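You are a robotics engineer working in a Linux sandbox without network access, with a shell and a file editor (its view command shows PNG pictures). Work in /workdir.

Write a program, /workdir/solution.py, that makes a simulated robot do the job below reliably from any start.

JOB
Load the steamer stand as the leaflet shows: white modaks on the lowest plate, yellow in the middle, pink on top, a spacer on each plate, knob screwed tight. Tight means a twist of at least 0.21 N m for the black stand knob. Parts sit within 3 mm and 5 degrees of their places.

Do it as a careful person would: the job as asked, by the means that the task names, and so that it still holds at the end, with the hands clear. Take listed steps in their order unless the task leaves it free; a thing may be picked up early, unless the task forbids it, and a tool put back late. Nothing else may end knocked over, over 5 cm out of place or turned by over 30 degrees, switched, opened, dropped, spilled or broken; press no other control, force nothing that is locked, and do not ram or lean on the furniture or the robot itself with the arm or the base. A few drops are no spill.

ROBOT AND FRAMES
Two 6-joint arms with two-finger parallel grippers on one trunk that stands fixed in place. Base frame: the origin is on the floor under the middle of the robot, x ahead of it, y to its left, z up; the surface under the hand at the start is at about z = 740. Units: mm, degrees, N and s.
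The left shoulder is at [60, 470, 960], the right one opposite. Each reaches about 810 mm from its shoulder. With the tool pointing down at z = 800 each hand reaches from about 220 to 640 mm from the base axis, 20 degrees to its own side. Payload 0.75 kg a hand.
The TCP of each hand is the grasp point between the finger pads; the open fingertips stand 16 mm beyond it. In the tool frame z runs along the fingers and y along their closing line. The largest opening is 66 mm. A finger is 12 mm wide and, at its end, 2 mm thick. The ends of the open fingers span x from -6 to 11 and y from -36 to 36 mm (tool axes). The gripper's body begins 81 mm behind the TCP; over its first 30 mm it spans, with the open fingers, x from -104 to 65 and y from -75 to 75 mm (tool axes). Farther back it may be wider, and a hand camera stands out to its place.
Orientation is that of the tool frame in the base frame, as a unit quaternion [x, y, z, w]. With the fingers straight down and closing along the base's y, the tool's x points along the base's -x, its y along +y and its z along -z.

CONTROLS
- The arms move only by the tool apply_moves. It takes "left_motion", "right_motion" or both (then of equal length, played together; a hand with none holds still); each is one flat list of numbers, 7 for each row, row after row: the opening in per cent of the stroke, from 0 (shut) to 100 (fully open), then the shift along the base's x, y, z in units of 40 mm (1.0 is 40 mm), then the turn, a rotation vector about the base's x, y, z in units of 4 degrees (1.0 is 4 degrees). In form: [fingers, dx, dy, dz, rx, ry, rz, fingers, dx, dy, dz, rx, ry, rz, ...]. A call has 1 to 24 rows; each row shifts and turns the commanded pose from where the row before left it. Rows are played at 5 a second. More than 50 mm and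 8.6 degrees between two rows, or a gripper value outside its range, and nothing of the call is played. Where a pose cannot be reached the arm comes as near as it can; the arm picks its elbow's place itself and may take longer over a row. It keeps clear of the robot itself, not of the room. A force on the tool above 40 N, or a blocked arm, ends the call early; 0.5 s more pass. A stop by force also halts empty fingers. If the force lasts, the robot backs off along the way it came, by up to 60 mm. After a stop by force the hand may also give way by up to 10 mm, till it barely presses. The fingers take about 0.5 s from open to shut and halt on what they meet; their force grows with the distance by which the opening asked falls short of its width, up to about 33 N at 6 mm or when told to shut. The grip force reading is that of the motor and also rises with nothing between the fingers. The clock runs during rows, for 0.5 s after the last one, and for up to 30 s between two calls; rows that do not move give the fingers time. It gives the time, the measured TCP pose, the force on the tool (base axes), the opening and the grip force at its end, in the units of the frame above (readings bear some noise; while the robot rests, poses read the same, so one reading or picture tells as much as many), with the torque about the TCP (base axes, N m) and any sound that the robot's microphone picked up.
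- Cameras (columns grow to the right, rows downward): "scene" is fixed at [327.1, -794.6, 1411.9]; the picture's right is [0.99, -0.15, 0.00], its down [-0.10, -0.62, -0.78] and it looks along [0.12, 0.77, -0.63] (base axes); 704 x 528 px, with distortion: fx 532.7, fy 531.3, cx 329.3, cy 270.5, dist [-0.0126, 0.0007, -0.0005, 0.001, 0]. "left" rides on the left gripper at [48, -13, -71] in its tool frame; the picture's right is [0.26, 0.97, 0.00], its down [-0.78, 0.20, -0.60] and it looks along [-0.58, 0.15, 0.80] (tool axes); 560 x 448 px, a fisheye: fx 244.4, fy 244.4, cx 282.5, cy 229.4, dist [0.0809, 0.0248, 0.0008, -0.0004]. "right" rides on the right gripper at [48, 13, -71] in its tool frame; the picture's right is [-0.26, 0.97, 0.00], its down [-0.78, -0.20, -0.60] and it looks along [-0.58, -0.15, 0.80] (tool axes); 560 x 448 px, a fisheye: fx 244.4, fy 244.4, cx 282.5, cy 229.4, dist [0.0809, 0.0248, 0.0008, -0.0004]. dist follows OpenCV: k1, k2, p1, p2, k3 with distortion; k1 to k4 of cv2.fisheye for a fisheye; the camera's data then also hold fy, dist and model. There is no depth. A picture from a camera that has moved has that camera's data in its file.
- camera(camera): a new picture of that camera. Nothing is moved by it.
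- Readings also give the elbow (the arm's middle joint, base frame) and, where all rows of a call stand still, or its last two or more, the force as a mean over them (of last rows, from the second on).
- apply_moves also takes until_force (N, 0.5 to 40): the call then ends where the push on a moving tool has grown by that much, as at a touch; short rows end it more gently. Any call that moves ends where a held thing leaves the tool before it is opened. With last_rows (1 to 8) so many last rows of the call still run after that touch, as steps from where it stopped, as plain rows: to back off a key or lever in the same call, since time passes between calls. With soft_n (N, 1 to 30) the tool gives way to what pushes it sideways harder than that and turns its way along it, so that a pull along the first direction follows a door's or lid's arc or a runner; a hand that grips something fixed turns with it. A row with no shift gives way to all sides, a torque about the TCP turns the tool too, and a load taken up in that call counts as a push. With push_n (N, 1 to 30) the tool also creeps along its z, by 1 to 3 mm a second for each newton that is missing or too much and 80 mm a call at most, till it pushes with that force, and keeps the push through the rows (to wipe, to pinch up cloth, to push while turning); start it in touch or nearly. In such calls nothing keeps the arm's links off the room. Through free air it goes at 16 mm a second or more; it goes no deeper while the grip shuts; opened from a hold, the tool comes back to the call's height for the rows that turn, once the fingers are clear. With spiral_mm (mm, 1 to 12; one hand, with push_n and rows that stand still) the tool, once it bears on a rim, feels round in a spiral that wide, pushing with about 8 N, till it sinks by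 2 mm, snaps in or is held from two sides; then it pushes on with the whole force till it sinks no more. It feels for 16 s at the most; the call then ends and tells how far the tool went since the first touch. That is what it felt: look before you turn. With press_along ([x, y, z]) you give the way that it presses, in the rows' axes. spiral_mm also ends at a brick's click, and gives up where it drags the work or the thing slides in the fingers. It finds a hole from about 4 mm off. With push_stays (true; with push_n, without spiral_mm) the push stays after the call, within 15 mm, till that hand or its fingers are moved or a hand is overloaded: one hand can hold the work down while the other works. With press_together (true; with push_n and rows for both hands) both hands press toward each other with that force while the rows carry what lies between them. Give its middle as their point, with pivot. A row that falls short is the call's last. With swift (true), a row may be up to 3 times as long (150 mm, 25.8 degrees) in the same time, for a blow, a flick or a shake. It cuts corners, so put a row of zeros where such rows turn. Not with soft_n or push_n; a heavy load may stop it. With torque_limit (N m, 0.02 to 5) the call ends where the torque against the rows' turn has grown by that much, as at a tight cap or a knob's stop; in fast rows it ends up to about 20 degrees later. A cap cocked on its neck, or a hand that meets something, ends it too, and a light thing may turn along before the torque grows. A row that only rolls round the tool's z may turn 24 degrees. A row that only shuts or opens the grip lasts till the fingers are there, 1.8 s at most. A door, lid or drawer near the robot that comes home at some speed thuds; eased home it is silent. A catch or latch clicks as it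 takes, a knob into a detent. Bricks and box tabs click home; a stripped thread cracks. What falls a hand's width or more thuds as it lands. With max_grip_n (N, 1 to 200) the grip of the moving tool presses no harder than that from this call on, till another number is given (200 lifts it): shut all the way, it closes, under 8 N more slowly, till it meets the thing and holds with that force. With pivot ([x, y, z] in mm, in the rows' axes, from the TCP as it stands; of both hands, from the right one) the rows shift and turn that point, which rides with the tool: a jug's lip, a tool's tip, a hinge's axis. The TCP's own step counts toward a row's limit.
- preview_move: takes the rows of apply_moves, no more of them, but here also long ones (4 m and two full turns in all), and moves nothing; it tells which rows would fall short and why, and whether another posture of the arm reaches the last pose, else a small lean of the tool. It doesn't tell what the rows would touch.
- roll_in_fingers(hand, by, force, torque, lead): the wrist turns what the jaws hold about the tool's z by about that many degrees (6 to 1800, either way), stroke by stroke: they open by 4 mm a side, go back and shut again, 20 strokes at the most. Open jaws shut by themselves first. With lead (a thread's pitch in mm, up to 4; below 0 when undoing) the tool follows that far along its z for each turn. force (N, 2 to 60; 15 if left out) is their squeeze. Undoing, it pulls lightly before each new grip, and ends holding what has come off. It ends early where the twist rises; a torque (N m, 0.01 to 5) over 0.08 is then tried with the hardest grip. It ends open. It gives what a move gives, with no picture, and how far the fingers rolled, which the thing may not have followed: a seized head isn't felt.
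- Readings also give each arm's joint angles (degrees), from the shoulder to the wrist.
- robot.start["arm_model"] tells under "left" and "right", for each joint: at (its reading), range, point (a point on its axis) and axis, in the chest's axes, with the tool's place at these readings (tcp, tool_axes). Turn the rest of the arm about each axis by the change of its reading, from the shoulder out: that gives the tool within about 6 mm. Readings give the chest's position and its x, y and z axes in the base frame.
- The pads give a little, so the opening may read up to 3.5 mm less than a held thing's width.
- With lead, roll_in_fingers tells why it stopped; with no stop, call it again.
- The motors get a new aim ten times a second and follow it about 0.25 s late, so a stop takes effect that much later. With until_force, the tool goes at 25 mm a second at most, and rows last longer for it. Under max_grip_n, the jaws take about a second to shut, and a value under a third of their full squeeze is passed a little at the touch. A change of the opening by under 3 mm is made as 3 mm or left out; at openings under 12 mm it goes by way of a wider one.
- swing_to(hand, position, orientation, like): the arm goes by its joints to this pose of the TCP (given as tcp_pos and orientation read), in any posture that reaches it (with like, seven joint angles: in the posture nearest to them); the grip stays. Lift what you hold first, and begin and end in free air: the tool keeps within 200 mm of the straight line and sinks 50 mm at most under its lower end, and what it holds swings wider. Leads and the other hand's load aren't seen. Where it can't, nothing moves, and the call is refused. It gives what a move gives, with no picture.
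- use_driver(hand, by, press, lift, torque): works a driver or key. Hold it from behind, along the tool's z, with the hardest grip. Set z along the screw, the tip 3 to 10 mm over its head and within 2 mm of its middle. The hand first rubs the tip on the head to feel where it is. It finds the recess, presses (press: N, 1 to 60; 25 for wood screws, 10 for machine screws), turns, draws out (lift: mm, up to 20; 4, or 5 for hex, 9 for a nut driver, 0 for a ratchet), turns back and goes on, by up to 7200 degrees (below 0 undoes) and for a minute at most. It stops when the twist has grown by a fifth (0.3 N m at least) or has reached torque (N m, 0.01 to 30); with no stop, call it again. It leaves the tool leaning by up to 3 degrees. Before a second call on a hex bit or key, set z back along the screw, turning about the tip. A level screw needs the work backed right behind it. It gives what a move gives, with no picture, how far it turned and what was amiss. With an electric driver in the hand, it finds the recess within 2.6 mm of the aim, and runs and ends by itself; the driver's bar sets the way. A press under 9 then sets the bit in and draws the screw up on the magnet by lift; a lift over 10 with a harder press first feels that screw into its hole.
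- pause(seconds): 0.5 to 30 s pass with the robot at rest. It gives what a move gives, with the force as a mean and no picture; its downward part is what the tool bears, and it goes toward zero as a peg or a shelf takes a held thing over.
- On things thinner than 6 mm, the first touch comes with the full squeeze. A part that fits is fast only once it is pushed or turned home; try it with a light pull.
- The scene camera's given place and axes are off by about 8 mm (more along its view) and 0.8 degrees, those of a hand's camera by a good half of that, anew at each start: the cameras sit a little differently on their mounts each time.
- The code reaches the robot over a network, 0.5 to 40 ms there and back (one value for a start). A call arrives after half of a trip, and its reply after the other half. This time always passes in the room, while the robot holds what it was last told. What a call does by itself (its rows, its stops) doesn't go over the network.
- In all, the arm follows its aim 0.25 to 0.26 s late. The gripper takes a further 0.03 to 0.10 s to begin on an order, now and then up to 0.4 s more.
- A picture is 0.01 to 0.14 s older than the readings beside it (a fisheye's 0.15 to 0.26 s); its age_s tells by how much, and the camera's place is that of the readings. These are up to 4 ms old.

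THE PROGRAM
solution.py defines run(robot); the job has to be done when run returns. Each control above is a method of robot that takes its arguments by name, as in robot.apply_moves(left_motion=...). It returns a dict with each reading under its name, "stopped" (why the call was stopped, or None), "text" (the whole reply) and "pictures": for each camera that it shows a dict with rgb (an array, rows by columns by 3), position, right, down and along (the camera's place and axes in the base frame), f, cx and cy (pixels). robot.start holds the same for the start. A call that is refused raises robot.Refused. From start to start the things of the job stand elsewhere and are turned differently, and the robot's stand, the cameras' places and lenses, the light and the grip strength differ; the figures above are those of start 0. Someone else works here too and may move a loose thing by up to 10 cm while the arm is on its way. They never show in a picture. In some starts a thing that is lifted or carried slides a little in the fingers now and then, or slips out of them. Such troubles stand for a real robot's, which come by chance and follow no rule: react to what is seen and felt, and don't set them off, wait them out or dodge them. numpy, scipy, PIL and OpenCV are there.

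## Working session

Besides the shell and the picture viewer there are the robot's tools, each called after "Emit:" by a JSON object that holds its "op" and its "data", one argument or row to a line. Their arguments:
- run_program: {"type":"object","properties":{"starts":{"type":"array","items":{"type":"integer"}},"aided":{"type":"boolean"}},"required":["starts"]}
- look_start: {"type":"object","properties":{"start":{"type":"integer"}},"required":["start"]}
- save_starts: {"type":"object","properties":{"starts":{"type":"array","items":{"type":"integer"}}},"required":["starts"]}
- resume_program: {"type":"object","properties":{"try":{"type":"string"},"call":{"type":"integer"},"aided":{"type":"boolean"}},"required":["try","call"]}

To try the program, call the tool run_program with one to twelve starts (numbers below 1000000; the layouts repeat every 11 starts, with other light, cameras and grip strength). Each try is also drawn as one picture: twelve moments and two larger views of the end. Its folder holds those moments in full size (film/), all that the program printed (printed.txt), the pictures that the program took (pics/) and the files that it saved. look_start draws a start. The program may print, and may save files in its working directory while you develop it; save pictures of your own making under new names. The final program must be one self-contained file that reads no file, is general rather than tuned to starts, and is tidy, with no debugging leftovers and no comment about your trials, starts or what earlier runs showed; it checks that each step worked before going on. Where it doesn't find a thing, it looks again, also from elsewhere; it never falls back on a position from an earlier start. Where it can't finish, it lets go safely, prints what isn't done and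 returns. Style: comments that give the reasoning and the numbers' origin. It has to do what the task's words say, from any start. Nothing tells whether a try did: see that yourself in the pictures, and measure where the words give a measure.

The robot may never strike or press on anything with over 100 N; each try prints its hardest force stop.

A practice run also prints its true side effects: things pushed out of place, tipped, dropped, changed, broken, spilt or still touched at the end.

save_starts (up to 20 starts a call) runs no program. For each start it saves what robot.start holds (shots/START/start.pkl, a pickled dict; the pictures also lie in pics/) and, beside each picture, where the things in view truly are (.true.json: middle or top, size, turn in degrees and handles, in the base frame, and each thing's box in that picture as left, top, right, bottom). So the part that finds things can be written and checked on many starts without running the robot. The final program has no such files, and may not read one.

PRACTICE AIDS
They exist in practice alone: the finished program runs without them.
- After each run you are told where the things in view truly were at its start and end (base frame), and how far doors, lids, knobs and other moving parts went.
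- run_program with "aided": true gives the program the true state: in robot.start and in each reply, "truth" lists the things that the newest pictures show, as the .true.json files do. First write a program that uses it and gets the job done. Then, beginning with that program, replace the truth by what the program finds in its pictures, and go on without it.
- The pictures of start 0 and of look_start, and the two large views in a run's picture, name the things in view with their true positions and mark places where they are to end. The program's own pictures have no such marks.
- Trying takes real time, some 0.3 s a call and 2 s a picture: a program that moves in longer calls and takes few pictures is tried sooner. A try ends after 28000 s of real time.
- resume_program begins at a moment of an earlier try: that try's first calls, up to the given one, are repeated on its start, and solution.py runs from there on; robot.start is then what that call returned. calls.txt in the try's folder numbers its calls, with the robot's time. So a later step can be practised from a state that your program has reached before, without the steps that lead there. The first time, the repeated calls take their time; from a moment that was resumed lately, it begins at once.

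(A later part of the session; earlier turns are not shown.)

View /workdir/runs/026_start10/film.png

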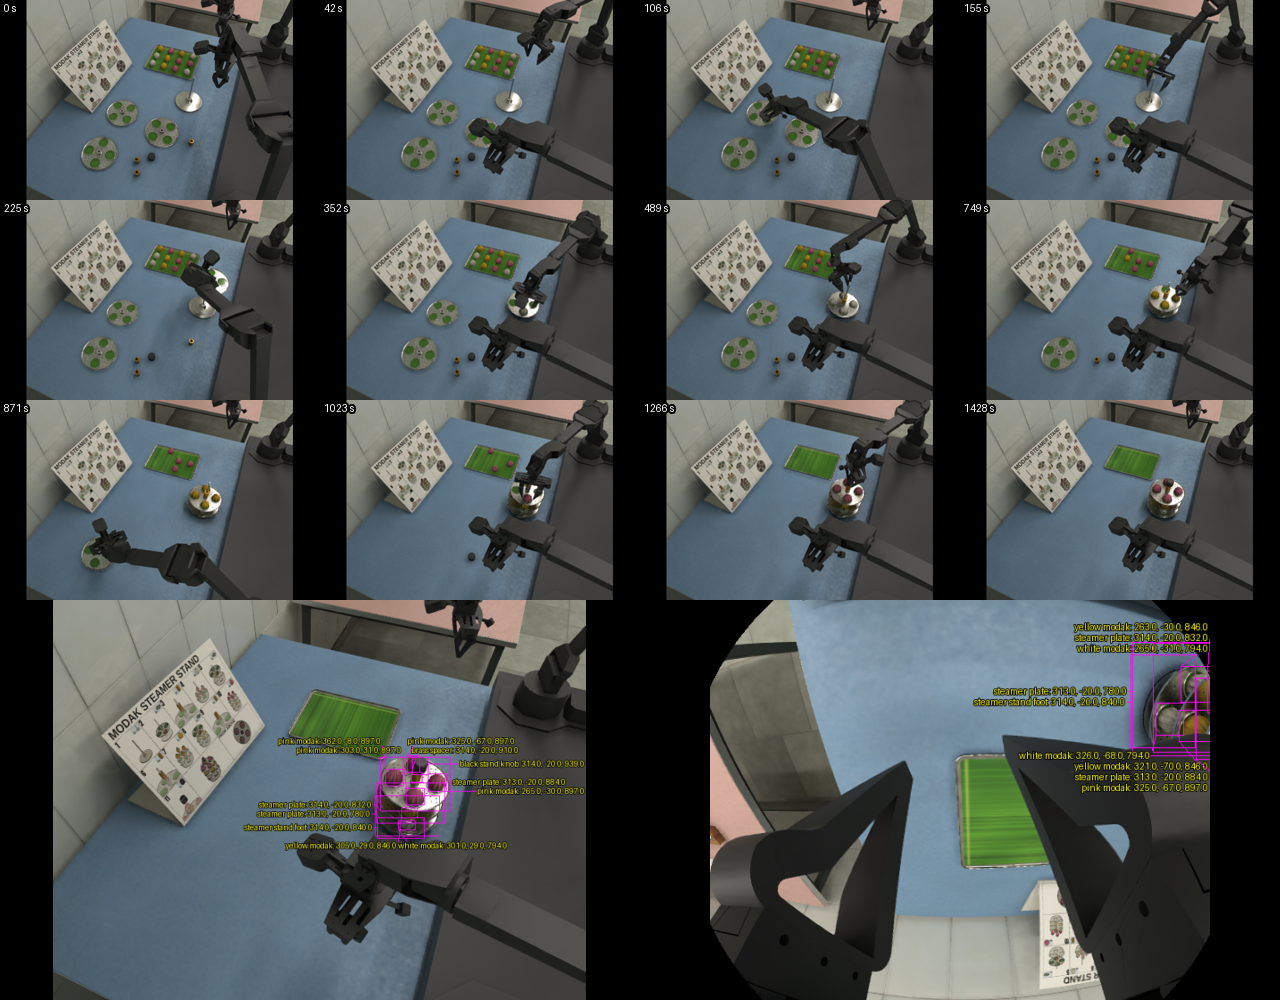

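```bash
cd /workdir && wc -l src/*.py && cat src/b_arm.py
```

```text
  206 src/a_geom.py
  179 src/b_arm.py
  485 src/c_view.py
   94 src/d_survey.py
  121 src/e_plan.py
  164 src/f_room.py
  551 src/g_job.py
   14 src/h_run.py
 1814 total


# ------------------------------------------------------------ moving an arm

class Arm:
    """Moves one arm to true poses in spite of its soft joints and their friction.

    A joint moves only once its command leads it by the friction's dead band, on top of the sag
    under gravity. So each joint's command leads in the way it has to go, and at the end of a
    move falls back to the middle of the band, where the joint stays put.
    """

    BAND = np.array([.25, .7, .4, .16, .16, .28])      # degrees of lag in a slow move
    SCATTER = np.array([.1, .12, .25, .17, .17, .2])   # how far from its aim a joint then stops
    STROKE = 66.

    def __init__(self, robot, side):
        self.robot, self.side = robot, side
        self.build = Build(side, robot.start)
        self.grip = 100.
        self.payload = 0.
        # The part in the fingers, its pose in the tool frame, and where and how it was taken.
        self.held = self.hold = self.origin = None
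        self.bias = np.zeros(6)
        self.command, self.adrift = None, True
        self.note(robot.start)

    def note(self, reply):
        self.reply = reply
        self.q = read_joints(self.side, reply)
        self.opening = reply[self.side + '_opening']
        return reply

    def pose(self):
        return self.build.tool(self.q)

    def sag(self, q):
        """Degrees that each joint hangs below its command: lever arms times stiffness."""
        p, _, points, axes = chain(self.side, q)
        elbow, wrist, tip = (np.cross(at - points, -UP) @ axes.T for at in (points[2], points[3], p))
        own = np.array([0, 2.2 * elbow[1, 1] + 1.43 * tip[1, 1], 1.95 * wrist[2, 2],
                        2.4 * tip[3, 3], 2.4 * tip[4, 4], 0])
        return (own + self.payload * np.array([0, 2.2, 3, 8, 8, 0]) * np.diag(tip)) / 1000 - self.bias

    def call(self, control, **arguments):
        try:
            return self.note(control(**arguments))
        except self.robot.Refused as refusal:
            self.adrift = True
            raise Trouble(f'a move of the {self.side} arm was refused: {refusal}') from None

    def anchor(self):
        """Rows are steps from a commanded pose that is never reported: set it outright."""
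        p, R = chain(self.side, self.q - self.sag(self.q))[:2]
        self.call(self.robot.swing_to, hand=self.side, position=p.tolist(),
                  orientation=Rotation.from_matrix(R).as_quat().tolist())
        self.command, self.adrift = (p, R), False

    def play(self, commands, **options):
        """Sends joint commands as rows; gives the reason if the robot stopped them."""
        for first in range(0, len(commands), 24):
            rows, last = [], self.command
            for q in commands[first:first + 24]:
                p, R = chain(self.side, q)[:2]
                rows += [self.grip, *((p - last[0]) / 40), *(rotvec(R @ last[1].T) / 4)]
                last = p, R
            options[self.side + '_motion'] = [float(v) for v in rows]
            stopped = self.call(self.robot.apply_moves, **options)['stopped']
            if stopped:
                self.command, self.adrift = chain(self.side, self.q)[:2], True
                return stopped
            self.command = last
        return None

    def follow(self, path, free=True, **options):
        """Leads the joints along a path of readings, one a row. In free air the miss at its end
        is due to the sag alone, and is learned."""
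        start, commands, lead = self.q, [], np.zeros(6)
        for before, q in zip([start, *path], path):
            lead = np.where(np.abs(q - before) > 1e-3, np.sign(q - before), lead)
            commands.append(q - self.sag(q) + lead * self.BAND)
        commands += [commands[-1]] * 2 + [path[-1] - self.sag(path[-1])]
        stopped = self.play(commands, **options)
        if stopped:
            raise Trouble(f'the {self.side} arm was stopped: {stopped}')
        if free and not self.adrift:
            self.bias += .3 * np.abs(lead) * np.clip(path[-1] - self.q, -.6, .6)

    def joints(self, p, R):
        q = self.build.joints(p, R)
        if q is None or np.any(q < JOINT_LOW) or np.any(q > JOINT_HIGH):
            raise Trouble(f'the {self.side} arm cannot reach {np.round(p)}')
        return q

    def paced(self, waypoints, speed):
        """Rows along joint waypoints, speeding up and slowing down gently. A row makes at most
        speed mm and a fifth as many degrees, which leaves room for the lead within its limits."""
        waypoints = np.array(waypoints)
        poses = [chain(self.side, q)[:2] for q in waypoints]
        steps = [max(norm(b[0] - a[0]), 5 * norm(rotvec(b[1] @ a[1].T)), 2.5 * np.abs(v - u).max(), 1e-6)
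                 for a, b, u, v in zip(poses, poses[1:], waypoints, waypoints[1:])]
        length = np.r_[0, np.cumsum(steps)]
        n = int(np.ceil(length[-1] / speed)) + (4 if length[-1] > 4 else 0)
        rate = np.minimum(np.minimum(np.arange(1, n + 1), np.arange(n, 0, -1) - .5), 3.5)
        marks = np.cumsum(rate) / rate.sum() * length[-1]
        return list(np.column_stack([np.interp(marks, length, joint) for joint in waypoints.T]))

    def line(self, p, R=None, speed=25., free=True, **options):
        """Moves the TCP in a straight line."""
        p0, R0 = self.pose()
        swing = np.zeros(3) if R is None else rotvec(R @ R0.T)
        n = int(max(norm(p - p0) / 10, norm(swing) / 3)) + 1
        way = [self.joints(p0 + (p - p0) * k / n, turn(swing * k / n) @ R0) for k in range(1, n + 1)]
        self.follow(self.paced([self.q, *way], speed), free, **options)

    def sweep(self, way, speed=30.):
        """Moves by the joints through the waypoints; for free air only."""
        fine = [q for a, b in zip(way, way[1:]) for q in np.linspace(a, b, int(np.abs(b - a).max() / 4) + 2)[1:]]
        self.follow(self.paced([self.q, *fine], speed))

    def miss(self, p, R, point=np.zeros(3)):
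        """How far a point of the tool and the tool's axes are from their places at pose p, R."""
        now_p, now_R = self.pose()
        return np.r_[p + R @ point - now_p - now_R @ point, rotvec(R @ now_R.T)]

    def nudge(self, p, R, tolerance, point=np.zeros(3), free=True):
        """One small step toward a pose. Each joint that moves adds its scatter, so only the
        set of joints moves that promises the least miss."""
        scale = 1 / np.array(tolerance, float)[[0, 0, 1, 2, 2, 3]]
        now_p, now_R, points, axes = self.build.chain(self.q)
        J = jacobian(points, axes, now_p + now_R @ point) * scale[:, None]
        miss, options = self.miss(p, R, point) * scale, []
        for used in itertools.product([0., 1.], repeat=6):
            A = J * used
            step = np.linalg.solve(A.T @ A + .02 * np.eye(6), A.T @ miss)
            options.append((np.sum((miss - A @ step) ** 2) + .5 * np.sum((A * self.SCATTER) ** 2), step))
        step = min(options[1:], key=lambda option: option[0])[1]
        n = int(norm((J @ step / scale)[:3]) / 2) + 1
        self.follow([self.q + step * k / n for k in range(1, n + 1)], free)

    def settle(self, p, R, tolerance=(.7, 1.5, 1., 2.), point=np.zeros(3), tries=8):
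        """Nudges till the miss is within tolerance: mm across, mm in height, degrees of lean,
        degrees about the vertical."""
        for left in range(tries, -1, -1):
            miss = self.miss(p, R, point)
            if np.all(np.array([norm(miss[:2]), abs(miss[2]), norm(miss[3:5]), abs(miss[5])]) < tolerance):
                return True
            if left:
                self.nudge(p, R, tolerance, point)
        return False

    def sink(self, depth, wiggle=0.):
        """Goes down by the shoulder alone, so that no other joint adds its scatter. A wiggle of
        so many mm, once round in eight rows, keeps the swing and the elbow from sticking, so that
        a funnel can steer the hand."""
        p, _, points, axes = self.build.chain(self.q)
        J, n = jacobian(points, axes, p), 16 if wiggle else int(abs(depth) / 1.5) + 1
        share = np.arange(1, n + 1) / n
        path = np.tile(self.q, (n, 1))
        path[:, 0] += wiggle * np.sin(4 * np.pi * share) / norm(J[:2, 0])
        path[:, 1] -= depth * share / J[2, 1]
        path[:, 2] += wiggle * np.cos(4 * np.pi * share) * (share < 1) / norm(J[:3, 2])
        self.follow(list(path), False)

    def roll(self, to, pace, stance, **options):
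        """Turns the last joint alone by pace degrees a row, the others being commanded to stance."""
        angles = np.linspace(self.q[5], to, int(abs(to - self.q[5]) / pace) + 2)
        return self.play([np.r_[stance[:5], angle] for angle in [*angles, to]], **options)

    def look(self):
        """A picture is a quarter of a second old, so the arm first comes to rest."""
        time.sleep(.4)
        return View(self.robot.camera(camera=self.side)['pictures'][self.side], self.build, self.q, self.opening)

    def fingers(self, width, rows=4, **options):
        """Opens or shuts to this width in mm while the arm rests."""
        self.grip = float(np.clip(100 * width / self.STROKE, 0, 100))
        self.play([self.q - self.sag(self.q)] * rows, **options)
        return self.opening
```

```bash
cd /workdir && cat src/g_job.py
```

```text
# ------------------------------------------------------------------- the job

class Grip:
    """How a part is taken: the place on its axis at height waist comes to the point pad of the
    tool, with the jaws that far open; shut with that force, they then read about width."""

    def __init__(self, waist, pad, opening, width, weight, force=200):
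        self.waist, self.pad = waist * UP, np.array(pad, float)
        self.opening, self.width, self.weight, self.force = opening, width, weight, force

    def tcp(self, p, R):
        return p + self.waist - R @ self.pad


# Hub, spacer and knob are gripped from the side, at a slant that leaves the rod free above them.
# To be turned the knob has to lie on the tool's axis. A modak dents from 7 N on; it is taken by
# its belly and in the middle of the pads, lest they squeeze it out.
SLANT = 52.
SLANTS = SLANT, 44.   # the steeper one reaches farther, but not far down the rod
GRIPS = {PLATE: Grip(14, (5.9, 0, 7.1), 38, 21, .1), SPACER: Grip(15, (5.9, 0, 7.1), 40, 21, .06),
         KNOB: Grip(14, (5.9, 0, 7.1), 50, 32, .02),
         **{kind: Grip(14.5, (2.5, 0, 8), 54, 33, .03, 5) for kind in MODAKS}}
TURNING = Grip(11, (0, 0, 10), 44, 32, 0)
KNOB_REST = ROD_TOP - 6.5   # the knob drops so far on the rod before its thread begins

# Here the left arm reaches the rod and the right one all four cups, which it does best when they
# lie to both sides of its line to the rod.
WORKPLACE = np.array([315., -22., TABLE])
CUP_YAW = bearing(WORKPLACE - SHOULDER['right']) + 46
TRAY_MARGIN = 66.   # the tray's corners lie up to 60 mm beyond its modaks
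ASTRAY = 10.   # mm that the stand may be off that place
TWIST = .3     # N m beyond the wrist's friction: the 0.21 asked for, and room for the reading's noise
HOVER = 48.    # a carried part clears the modaks' tips
NARROW = 47.   # the jaws' opening round a modak between its neighbours on a plate


def from_segment(p, a, b):
    return norm((p - a - np.clip((p - a) @ (b - a) / max((b - a) @ (b - a), 1), 0, 1) * (b - a))[:2])


class Job(Room):

    def ways(self, arm, kind, p, tilts, columns, headings=range(0, 360, 10), rise=HOVER, opening=None):
        """(hardship, heading, tilt) of each workable way to hold a part at p, the easiest first.
        The camera's line of sight has to stay free like the hand itself. After a mishap a little
        chance is mixed in, so that the same way is not tried over and over."""
        grip, found = GRIPS[kind], []
        shape = hand_shape(arm.side, opening or grip.opening, np.linspace(arm.build.lens_p, grip.pad, 9)[:6])
        for heading, tilt in itertools.product(headings, tilts):
            R = pointing(heading, tilt)
            cost = hardship(arm, grip.tcp(p, R), R, rise, shape, columns)
            if cost < 1:
                aside = abs(wrap(heading - bearing(p - SHOULDER[arm.side])))
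                found.append((cost + .02 * aside / 90 + self.whim * self.dice.random(), heading, tilt))
        return sorted(found)

    def side_ways(self, thing):
        """The hub grips best on its flats, which lie every 30 degrees from between the cups."""
        headings = bearing(thing.R[:, 0]) + np.arange(15, 375, 30 if thing.kind is PLATE else 10)
        return self.ways(self.left, thing.kind, thing.p, SLANTS, self.columns(thing), headings)

    # ---- taking and setting down

    def sight(self, arm, thing, off):
        """Looks at a part that stands within off mm of where it is thought to be."""
        view = arm.look()
        fit = refit(view, thing.kind, thing.p, thing.R, spread(off, off, 1.5, .5, .5, 5), off + 3)
        if not fit:
            raise Trouble(f'the {thing.kind.name} is not where it was')
        thing.p, thing.R = fit.pose()
        return view

    def check_hold(self, arm):
        """Measures how the part lies in the fingers now. They flatten a modak from 37 mm on."""
        view, (p, R), kind = arm.look(), arm.pose(), arm.held.kind
        fit = refit(view, kind, p + R @ arm.hold[0], R @ arm.hold[1], spread(.8, .3, .8, 1.5, 2, 3, axes=R), 6,
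                    R @ np.diag([1, min(arm.opening / 37, 1), 1]) @ R.T)
        if not fit or arm.opening < GRIPS[kind].width - 6:
            raise Trouble(f'the {kind.name} is not in the fingers as it should be')
        arm.hold = fit.in_tool()
        return view

    def carried(self, arm):
        p, R = arm.pose()
        return p + R @ arm.hold[0]

    def holding(self, arm, p, R):
        """The tool pose near R at which the held part stands upright at p."""
        R = turn(np.cross(R @ arm.hold[1][:, 2], UP) / DEG) @ R
        return p - R @ arm.hold[0], R

    def take(self, arm, thing, R):
        grip = GRIPS[thing.kind]
        arm.fingers(grip.opening if thing in self.loose else NARROW, 3, max_grip_n=200)
        self.go(arm, grip.tcp(thing.p, R) + HOVER * UP, R)
        self.sight(arm, thing, 6)
        arm.line(grip.tcp(thing.p, R) + 5 * UP, R, 15)
        for _ in range(3):
            arm.settle(grip.tcp(thing.p, R), R, (1.2, 1.2, 1.2, 2.5), grip.pad, 4)
            self.sight(arm, thing, 1.5)
            miss = arm.miss(grip.tcp(thing.p, R), R, grip.pad)
            if norm(miss[:2]) < 2 and abs(miss[2]) < 2:
                break
        else:
            raise Trouble(f'the hand does not get to the {thing.kind.name}')
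        if abs(arm.fingers(0, 7, max_grip_n=grip.force) - grip.width) > 5:
            raise Trouble(f'the fingers did not shut on the {thing.kind.name}')
        p, R = arm.pose()
        arm.held, arm.hold, arm.payload = thing, ((thing.p - p) @ R * [1, 0, 1], R.T @ thing.R), grip.weight
        arm.origin = thing.p, R, self.loose if thing in self.loose else self.loaded
        arm.origin[2].remove(thing)
        arm.line(p + HOVER * UP, R, 15)
        self.check_hold(arm)

    def let_go(self, arm, where, opening):
        thing = arm.held
        thing.p, thing.R, thing.checked = self.carried(arm), arm.pose()[1] @ arm.hold[1], False
        where.append(thing)
        arm.held, arm.payload = None, 0.
        arm.fingers(opening, 5)
        return thing

    def free_place(self, arm, kind, near, keep_clear):
        """The bare place on the table that is nearest to near and easy to reach."""
        places = [np.array([x, y, TABLE]) for x in range(300, 760, 20) for y in range(-560, 580, 20)]
        for p in sorted(places, key=lambda p: norm(p - near)):
            if (norm((p - SHOULDER[arm.side])[:2]) < 640 and keep_clear(p, kind)
                    and all(norm((p - other.p)[:2]) > kind.radius + other.kind.radius + 14
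                            for other in self.loose if other.p is not near)):
                rim = p + ring(kind.radius + 8, 0, 24)
                bare = sample(self.bare, (rim[:, :2] - [axis[0] for axis in self.GRID]) / 5) > .5
                if np.all(bare | (norm((rim - near)[:, :2]) < kind.radius + 15)):
                    yield p

    def set_aside(self, thing, keep_clear):
        arm, kind, ups = self.left, thing.kind, self.side_ways(thing)
        if not ups:
            raise Trouble(f'the {kind.name} is out of reach')
        for p in self.free_place(arm, kind, thing.p, keep_clear):
            downs = self.ways(arm, kind, p, [ups[0][2]], self.columns(thing))
            if downs and downs[0][0] < .3 + self.whim:
                self.take(arm, thing, pointing(*ups[0][1:]))
                self.set_down(arm, p, pointing(*downs[0][1:]), self.loose)
                return self.park(arm)
        raise Trouble(f'there is no free place for the {kind.name}')

    def set_down(self, arm, p, R, where):
        self.go(arm, *self.holding(arm, p + HOVER * UP, R), 15)
        arm.line(*self.holding(arm, p + 4 * UP, R), 15)
        arm.sink((arm.pose()[0] - self.holding(arm, p, R)[0])[2] + 1)
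        thing = self.let_go(arm, where, GRIPS[arm.held.kind].opening)
        arm.line(arm.pose()[0] + HOVER * UP)
        self.sight(arm, thing, 3)

    def recover(self):
        """After a mishap: puts back what is still held, draws the hands clear and looks round. What
        has slipped out over its place on the stand counts as there till a look tells."""
        busy = [arm for arm in self.arms if arm.held or arm.pose()[0][2] < self.OVERVIEW_HEIGHT - 15]
        for arm in busy:
            arm.payload *= bool(arm.held)
            rod = min((norm(((self.carried(arm) if arm.held else arm.pose()[0]) - stand.p)[:2])
                       for stand in self.all(STAND)), default=np.inf)
            if arm.held and arm.fingers(0, 3) < GRIPS[arm.held.kind].width - 6:
                self.let_go(arm, self.loaded if rod < (70 if arm.held.kind in MODAKS else 8) else [], NARROW)
            elif not arm.held:
                arm.fingers(max(arm.opening, NARROW))
            p = arm.pose()[0]
            arm.line(at_height(p, max(p[2] + 20, ROD_TOP + 50)) if rod < 25 else p + 40 * UP, speed=10, free=False)
            if arm.held:
                self.set_down(arm, *arm.origin)
            self.park(arm)
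        for arm in busy or self.arms:
            self.search(arm)
            self.park(arm)

    # ---- the stand

    def beside_tray(self, p):
        """The place nearest to p, on its left, where the stand's foot is clear of the tray."""
        for shift in range(0, 300, 2):
            if all(norm((p + [0, shift, 0] - thing.p)[:2]) > STAND.radius + TRAY_MARGIN
                   for thing in self.loose if thing.kind in MODAKS and thing.p[1] < p[1] + 60):
                break
        return p + [0, shift, 0]

    def bring_stand(self):
        """Clears its way, then slides the stand by its rod to where both arms reach it."""
        arm, stand, goal = self.right, self.find(self.right, STAND)[0], self.beside_tray(WORKPLACE)
        if norm(stand.p - goal) < ASTRAY - 3:
            return
        track = [stand.p] + [self.beside_tray(p) for p in np.linspace(stand.p, goal, 7)[1:]]

        def keep_clear(p, kind):
            return (min(from_segment(p, a, b) for a, b in zip(track, track[1:])) > STAND.radius + kind.radius + 12
                    and norm((p - goal)[:2]) > PLATE.radius + kind.radius + 25)

        for thing in [thing for thing in self.loose if thing.kind in (PLATE, SPACER, KNOB)]:
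            if not keep_clear(thing.p, thing.kind):
                self.set_aside(thing, keep_clear)

        def pose(p, swing, back=0.):
            heading = bearing(p - SHOULDER['right']) + swing
            return at_height(p, BOSS_TOP + 32) - (back + 2) * toward(heading), pointing(heading, SLANT)

        shape, columns = hand_shape('right', 66), self.columns(stand)
        swing = min(range(-60, 61, 5), key=lambda swing: max(
            hardship(arm, *pose(p, swing, back), 0, shape, columns)
            for p in track for back in (0, 50)))
        arm.fingers(66, 3, max_grip_n=200)
        p, R = pose(stand.p, swing, 50)
        self.go(arm, p + 50 * UP, R)
        self.sight(arm, stand, 6)
        arm.line(*pose(stand.p, swing, 50))
        arm.line(*pose(stand.p, swing), 15)
        if abs(arm.fingers(0, 6) - 2 * ROD_RADIUS) > 3:
            raise Trouble('the fingers did not shut on the rod')
        # The hand bears most of the weight, yet trails its aim under the foot's friction; what is
        # missing is added next time.
        rod, lead, arm.payload = 2 * toward(0) @ pointing(0, SLANT), np.zeros(3), .5
        arm.follow(arm.paced([arm.q] + [arm.joints(*pose(p, swing)) for p in track[1:]], 8), False)
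        for _ in range(8):
            p, R = arm.pose()
            stand.p = at_height(p + R @ rod, TABLE)
            lead += .7 * (goal - stand.p)
            if norm(goal - stand.p) < 3.5:
                break
            arm.line(*pose(goal + lead, swing), 8, free=False)
        stand.p = at_height(arm.pose()[0] + arm.pose()[1] @ rod, TABLE)
        arm.payload = 0.
        arm.line(*pose(stand.p, swing), 5, free=False)
        arm.fingers(66)
        arm.line(pose(stand.p, swing, 50)[0] + 50 * UP)
        self.park(arm)

    def count(self, kind):
        return sum(thing.kind is kind for thing in self.loaded)

    def seat(self):
        """The height at which the next part comes to rest on the rod."""
        return BOSS_TOP + sum(thing.kind.height for thing in self.loaded if thing.kind not in MODAKS)

    def locate_rod(self, R):
        """Where the rod stands, from views to both sides of it with the hand turned as for threading."""
        arm, stand, ahead, sights = self.left, self.all(STAND)[0], unit(at_height(R[:, 2], 0)), []
        for side, back in (35, 10), (0, 10), (-35, 10), (-20, 30), (20, 30):
            self.go(arm, at_height(stand.p, ROD_TOP + 35) + side * np.cross(UP, ahead) - back * ahead, R, 15)
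            sights += filter(None, [sight_rod(arm.look(), stand.p, max(self.seat() + 2, ROD_TOP - 80))])
            if len(sights) >= 3:
                normals, offsets = map(np.array, zip(*sights))
                place = np.linalg.lstsq(normals, offsets, rcond=None)[0]
                if np.abs(normals @ place - offsets).max() < .6:
                    stand.p = at_height(place, TABLE)
                    return stand.p
        raise Trouble('the rod is not where it was')

    def put_on_rod(self, kind):
        arm, seat, options = self.left, KNOB_REST if kind is KNOB else self.seat(), []
        self.find(arm, kind)
        stand = self.find(arm, STAND)[0]
        columns = [[*stand.p[:2], ROD_RADIUS, ROD_TOP]] + self.columns(
            stand, *(thing for thing in self.loaded if thing.kind not in MODAKS))
        downs = self.ways(arm, kind, at_height(stand.p, seat), SLANTS, columns, range(0, 360, 5), ROD_TOP + 25 - seat)
        for thing in self.all(kind):
            for (cost, heading, tilt), (more, final, same) in itertools.product(self.side_ways(thing), downs):
                askew = wrap(bearing(thing.R[:, 0]) + final - heading - CUP_YAW, 90) if kind is PLATE else 0
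                if tilt == same:
                    options.append((cost + more + (askew / 12) ** 2 + norm(thing.p - stand.p) / 1000
                                    + (SLANT - tilt) / 80, thing, pointing(heading, tilt), pointing(final, tilt)))
        if not options:
            raise Trouble(f'no {kind.name} is within reach')
        _, thing, up, R = min(options, key=lambda option: option[0])
        rod = self.locate_rod(R)
        if not self.loaded and norm(rod - self.beside_tray(WORKPLACE)) > ASTRAY:
            raise Trouble('the stand is not in its place')
        self.take(arm, thing, up)

        def at(z):
            return self.holding(arm, at_height(rod, z), R)

        def place():
            return self.carried(arm)

        # Pictures tell distances worst along the line of sight, so further tries shift along it.
        self.go(arm, *at(ROD_TOP + 25))
        entered = max(ROD_TOP - 14, seat + 3.5)
        for shift in 0, 2, -4, 2:
            self.check_hold(arm)
            rod = rod + shift * unit(at_height(R[:, 2], 0))
            arm.line(*at(ROD_TOP + 4), 8)
            arm.settle(*at(ROD_TOP + 3.5), (.5, 1.5, .8, 3), arm.hold[0], 10)
            arm.sink(9)
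            for depth, wiggle in (14, .6), (24, 1.5):
                if place()[2] > entered:
                    arm.sink(depth, wiggle)
            if place()[2] < entered:
                break
            arm.sink(place()[2] - ROD_TOP - 15)
        else:
            raise Trouble(f'the {kind.name} does not go on the rod')
        rod = place()
        if kind is not KNOB:
            arm.line(*at(max(ROD_TOP - 60, seat + 4)), 10, free=False)
            self.check_hold(arm)
            arm.line(*at(seat + 4), 12, free=False)
        # Friction on the rod holds the soft arm back; the last millimetres the part slides alone.
        arm.line(*at(seat - 3), 4, free=False)
        if place()[2] > seat + 4:
            arm.sink(10, 1.)
        if place()[2] > seat + 8:
            raise Trouble(f'the {kind.name} sticks on the rod')
        self.let_go(arm, self.loaded, GRIPS[kind].opening)
        arm.line(arm.pose()[0] - 50 * R[:, 2] + 20 * UP, R)
        self.see_seated(thing)

    def see_seated(self, thing):
        p = at_height(self.all(STAND)[0].p, KNOB_REST if thing.kind is KNOB else self.seat() - thing.kind.height)
        fit = refit(self.left.look(), thing.kind, p, rz(bearing(thing.R[:, 0])), spread(3, 3, 1.5, .5, .5, 8), 8)
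        if fit and abs(fit.pose()[0][2] - p[2]) < 4:
            (thing.p, thing.R), thing.checked = fit.pose(), True
        return thing.checked

    def thread(self, kind, level):
        """Sees to it that the part of this kind and level sits on the rod."""
        if not self.loaded:
            self.bring_stand()
        if self.count(kind) < level:
            self.put_on_rod(kind)
        thing = self.loaded[-1]
        for swing in 0, 25, -25:
            if not thing.checked:
                p = at_height(self.all(STAND)[0].p, self.seat() + 45)
                heading = bearing(p - SHOULDER['left']) + swing
                self.go(self.left, p - 40 * toward(heading), pointing(heading, 35), 15)
                self.see_seated(thing)
        if not thing.checked:
            self.loaded.pop()
            raise Trouble(f'the {kind.name} does not sit on the rod')
        if kind is not PLATE:
            self.park(self.left)

    # ---- modaks

    def top_plate(self):
        return [thing for thing in self.loaded if thing.kind is PLATE][-1]

    def see_plate(self, view, off):
        """Measures the top plate anew; what lies on it goes along."""
        plate = self.top_plate()
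        for off in off, 5:
            fit = refit(view, PLATE, plate.p, plate.R, spread(off, off, off, .7, .7, off), off + 3)
            if fit:
                break
        else:
            raise Trouble('the plate is not where it was')
        p, R = fit.pose()
        for thing in self.loaded[self.loaded.index(plate) + 1:]:
            thing.p = p + R @ ((thing.p - plate.p) @ plate.R)
        plate.p, plate.R = p, R

    def cup_error(self, modak, cup):
        plate = self.top_plate()
        return norm(((modak.p - plate.p) @ plate.R - cup)[:2])

    def modak_ways(self, kind, p, without, opening):
        """For each tilt of the hand, the easiest way to hold a modak at p."""
        plate = self.top_plate()
        below = [thing for thing in self.loaded if thing.kind is PLATE or thing.p[2] < plate.p[2]]
        return {tilt: way for tilt in (-10, 0, 10, 20, 30, 40) for way in self.ways(
            self.right, kind, p, [tilt], self.columns(*without, *below), range(0, 360, 6), HOVER, opening)[:1]}

    def modak_move(self, kind, placed, slack):
        """The next modak to carry, the hand's turn at both ends, and its cup. The hand keeps its
        tilt, so that the modak stays upright; far ones on the tray need much tilt, which the rod
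        allows at two cups only. So all four are shared out at once, and one that is placed already
        may have to make way. The far cups come first."""
        plate = self.top_plate()
        wanted = len(CUPS) - len(placed)
        things = placed + (self.find(self.right, kind, wanted) if wanted else [])
        cups = sorted(CUPS, key=lambda cup: -norm(plate.p + plate.R @ cup - SHOULDER['right']))
        sitting = [[thing for thing in placed if self.cup_error(thing, cup) < 2 * kind.radius] for cup in cups]
        ups = [self.modak_ways(kind, thing.p, [thing], NARROW if thing in placed else None) for thing in things]
        downs = [self.modak_ways(kind, plate.p + plate.R @ cup, there, NARROW) for cup, there in zip(cups, sitting)]
        costs, moves = np.full((len(cups), len(things)), 9.), {}
        for (i, cup), (k, thing) in itertools.product(enumerate(cups), enumerate(things)):
            if thing in placed and self.cup_error(thing, cup) < slack:
                costs[i, k] = -1
                continue
            for tilt in ups[k].keys() & downs[i].keys():
                cost = ups[k][tilt][0] + downs[i][tilt][0] + tilt / 400 + (thing not in sitting[i])
                if cost < costs[i, k]:
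                    costs[i, k] = cost
                    if sitting[i] in ([], [thing]):
                        moves[i, k] = thing, pointing(*ups[k][tilt][1:]), pointing(*downs[i][tilt][1:]), cup
        for pair in zip(*linear_sum_assignment(costs)):
            if pair in moves:
                return moves[pair]
        raise Trouble(f'no {kind.name} is within reach')

    def see_modak(self, view, thing, off):
        """Measures a modak on the top plate, which the same view has just measured."""
        plate = self.top_plate()
        p = plate.p + plate.R @ at_height((thing.p - plate.p) @ plate.R, PLATE_FACE)
        fit = refit(view, thing.kind, p, plate.R, spread(off, off, .2, .3, .3, 10, axes=plate.R), off + 2)
        if fit and fit.share > .35 and fit.seen > .7:
            thing.p, thing.R = fit.pose()
            thing.checked = True
        return thing.checked

    def carry_modak(self, thing, up, R, cup):
        arm, plate = self.right, self.top_plate()

        def at(rise):
            return self.holding(arm, plate.p + plate.R @ cup + rise * UP, R)

        self.take(arm, thing, up)
        self.go(arm, *at(HOVER), 15)
        self.see_plate(self.check_hold(arm), 4)
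        arm.line(*at(6), 12)
        with contextlib.suppress(Trouble):   # from so near, too much may be hidden
            self.see_plate(self.check_hold(arm), 1.5)
        arm.settle(*at(2.5), (.7, 1.2, 1.5, 3), arm.hold[0], 6)
        arm.nudge(*at(0), (.7, 1.2, 1.5, 3), arm.hold[0], False)
        self.let_go(arm, self.loaded, NARROW)
        arm.line(arm.pose()[0] + HOVER * UP, R, 15)
        view = arm.look()
        self.see_plate(view, 2)
        self.see_modak(view, thing, 3)

    def check_modak(self, thing):
        """Looks for a modak on the plate from up to three sides, and forgets it if it is not there."""
        arm = self.right
        arm.fingers(66, 3)
        for _, heading, tilt in sorted(self.modak_ways(thing.kind, thing.p, [thing], None).values())[:3]:
            R = pointing(heading, tilt)
            self.go(arm, GRIPS[thing.kind].tcp(thing.p, R) + HOVER * UP, R, 15)
            view = arm.look()
            self.see_plate(view, 4)
            if self.see_modak(view, thing, 3) or self.see_modak(view, thing, 15):
                return
        self.loaded.remove(thing)
        raise Trouble(f'a {thing.kind.name} is not in its cup')

    def fill(self, kind):
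        """Fills the cups of the top plate and mends what sits askew. The slack keeps clear of the
        3 mm that are allowed by more than a measurement may be off."""
        for slack in [1.9] * 8 + [2.5] * 6:
            placed = [thing for thing in self.loaded if thing.kind is kind]
            for thing in placed:
                if not thing.checked:
                    self.check_modak(thing)
            if all(any(self.cup_error(thing, cup) < slack for thing in placed) for cup in CUPS):
                return self.park(self.right)
            self.carry_modak(*self.modak_move(kind, placed, slack))
        raise Trouble(f'a {kind.name} does not stay in its place')

    # ---- the knob

    def over_rod(self):
        """The right hand's turn for work on the knob: upright, with its last joint in mid range."""
        return pointing(bearing(self.top_plate().p - SHOULDER['right']), 0)

    def knob_height(self):
        """How far the knob is above the top spacer, seen from above it."""
        arm, plate, R = self.right, self.top_plate(), self.over_rod()
        self.go(arm, at_height(plate.p, ROD_TOP + 45), R, 12)
        view, seat = arm.look(), PLATE.height + SPACER.height
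        self.see_plate(view, 5)
        fit = refit(view, KNOB, plate.p + plate.R @ [0, 0, seat + 4], plate.R, spread(.2, .2, 6, .3, .3, .3), 8)
        if not fit:
            self.loaded.pop()
            raise Trouble('the knob is not on the rod')
        return ((fit.pose()[0] - plate.p) @ plate.R)[2] - seat

    def stroke(self, idle):
        """Grips the knob and turns it by 300 degrees, or till it is tight; tells which. idle
        gathers the twists read while it runs freely, which are the wrist's own friction. Once the
        twist rises it goes on in small steps and presses harder, so that the stand stays put."""
        arm = self.right
        if abs(arm.fingers(0, 5) - TURNING.width) > 4:
            raise Trouble('the fingers did not shut on the knob')
        stance, step, press, tight = arm.q - arm.sag(arm.q), 100, .7, False
        while arm.q[5] < 145 and not tight:
            stopped = arm.roll(min(arm.q[5] + step, 150), 8, stance + [0, press, 0, 0, 0, 0],
                               **({'torque_limit': .15} if step > 5 else {}))
            if arm.opening < TURNING.width - 5:
                raise Trouble('the knob has left the fingers')
            if not stopped and step > 5:
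                idle.append(arm.reply['right_moment'][2])
            twist = arm.reply['right_moment'][2] - np.median(idle)
            tight = twist > TWIST
            step, press = (4, min(press + .04, 1.6)) if stopped or twist > .06 else (100, .7)
        arm.roll(arm.q[5], 8, stance)
        arm.fingers(TURNING.opening, 3)
        return tight

    def tighten(self):
        """The last joint turns the knob while the others hold their place: roll_in_fingers lets the
        soft arm sink with each stroke. The grip is low enough for the knob's whole way down."""
        arm, R, idle = self.right, self.over_rod(), [.12]
        arm.fingers(TURNING.opening, 3, max_grip_n=200)
        self.knob_height()
        p = TURNING.tcp(at_height(self.top_plate().p, self.seat() - KNOB.height + 2), R)
        arm.line(p + 5 * UP, R, 12)
        for _ in range(14):
            arm.roll(-150, 20, arm.q - arm.sag(arm.q))
            arm.settle(p, rz(-arm.miss(p, R)[5]) @ R, (1., 2., 1., 20), TURNING.pad, 5)
            if self.stroke(idle):
                break
        else:
            raise Trouble('the knob does not get tight')
        arm.line(arm.pose()[0] + 35 * UP, speed=12, free=False)
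        if self.knob_height() > 3:
            raise Trouble('the knob is stuck above the spacer')
        self.park(arm)

    def screw_knob(self):
        self.thread(KNOB, 1)
        self.tighten()

    # ---- the whole job

    def attempt(self, step, *arguments):
        """Each step goes by what is known to be done, so it can be taken up again after a mishap."""
        for tries in range(8):
            self.whim = .1 * max(tries - 1, 0)
            try:
                if tries:
                    self.recover()
                return step(*arguments)
            except Trouble as trouble:
                last = trouble
        raise last

    def give_up(self):
        """Leaves the hands empty and clear, as far as that can be done without dropping anything."""
        for _ in range(3):
            try:
                return self.recover()
            except Trouble as trouble:
                print(f'While letting go: {trouble}.')

    def steps(self):
        """What is to do, in the leaflet's order."""
        yield 'looking round', self.survey
        for level, kind in enumerate(MODAKS, 1):
            yield f'plate {level}', self.thread, PLATE, level
            yield f'spacer {level}', self.thread, SPACER, level
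            yield f'the {kind.name}s', self.fill, kind
        yield 'the knob', self.screw_knob
```

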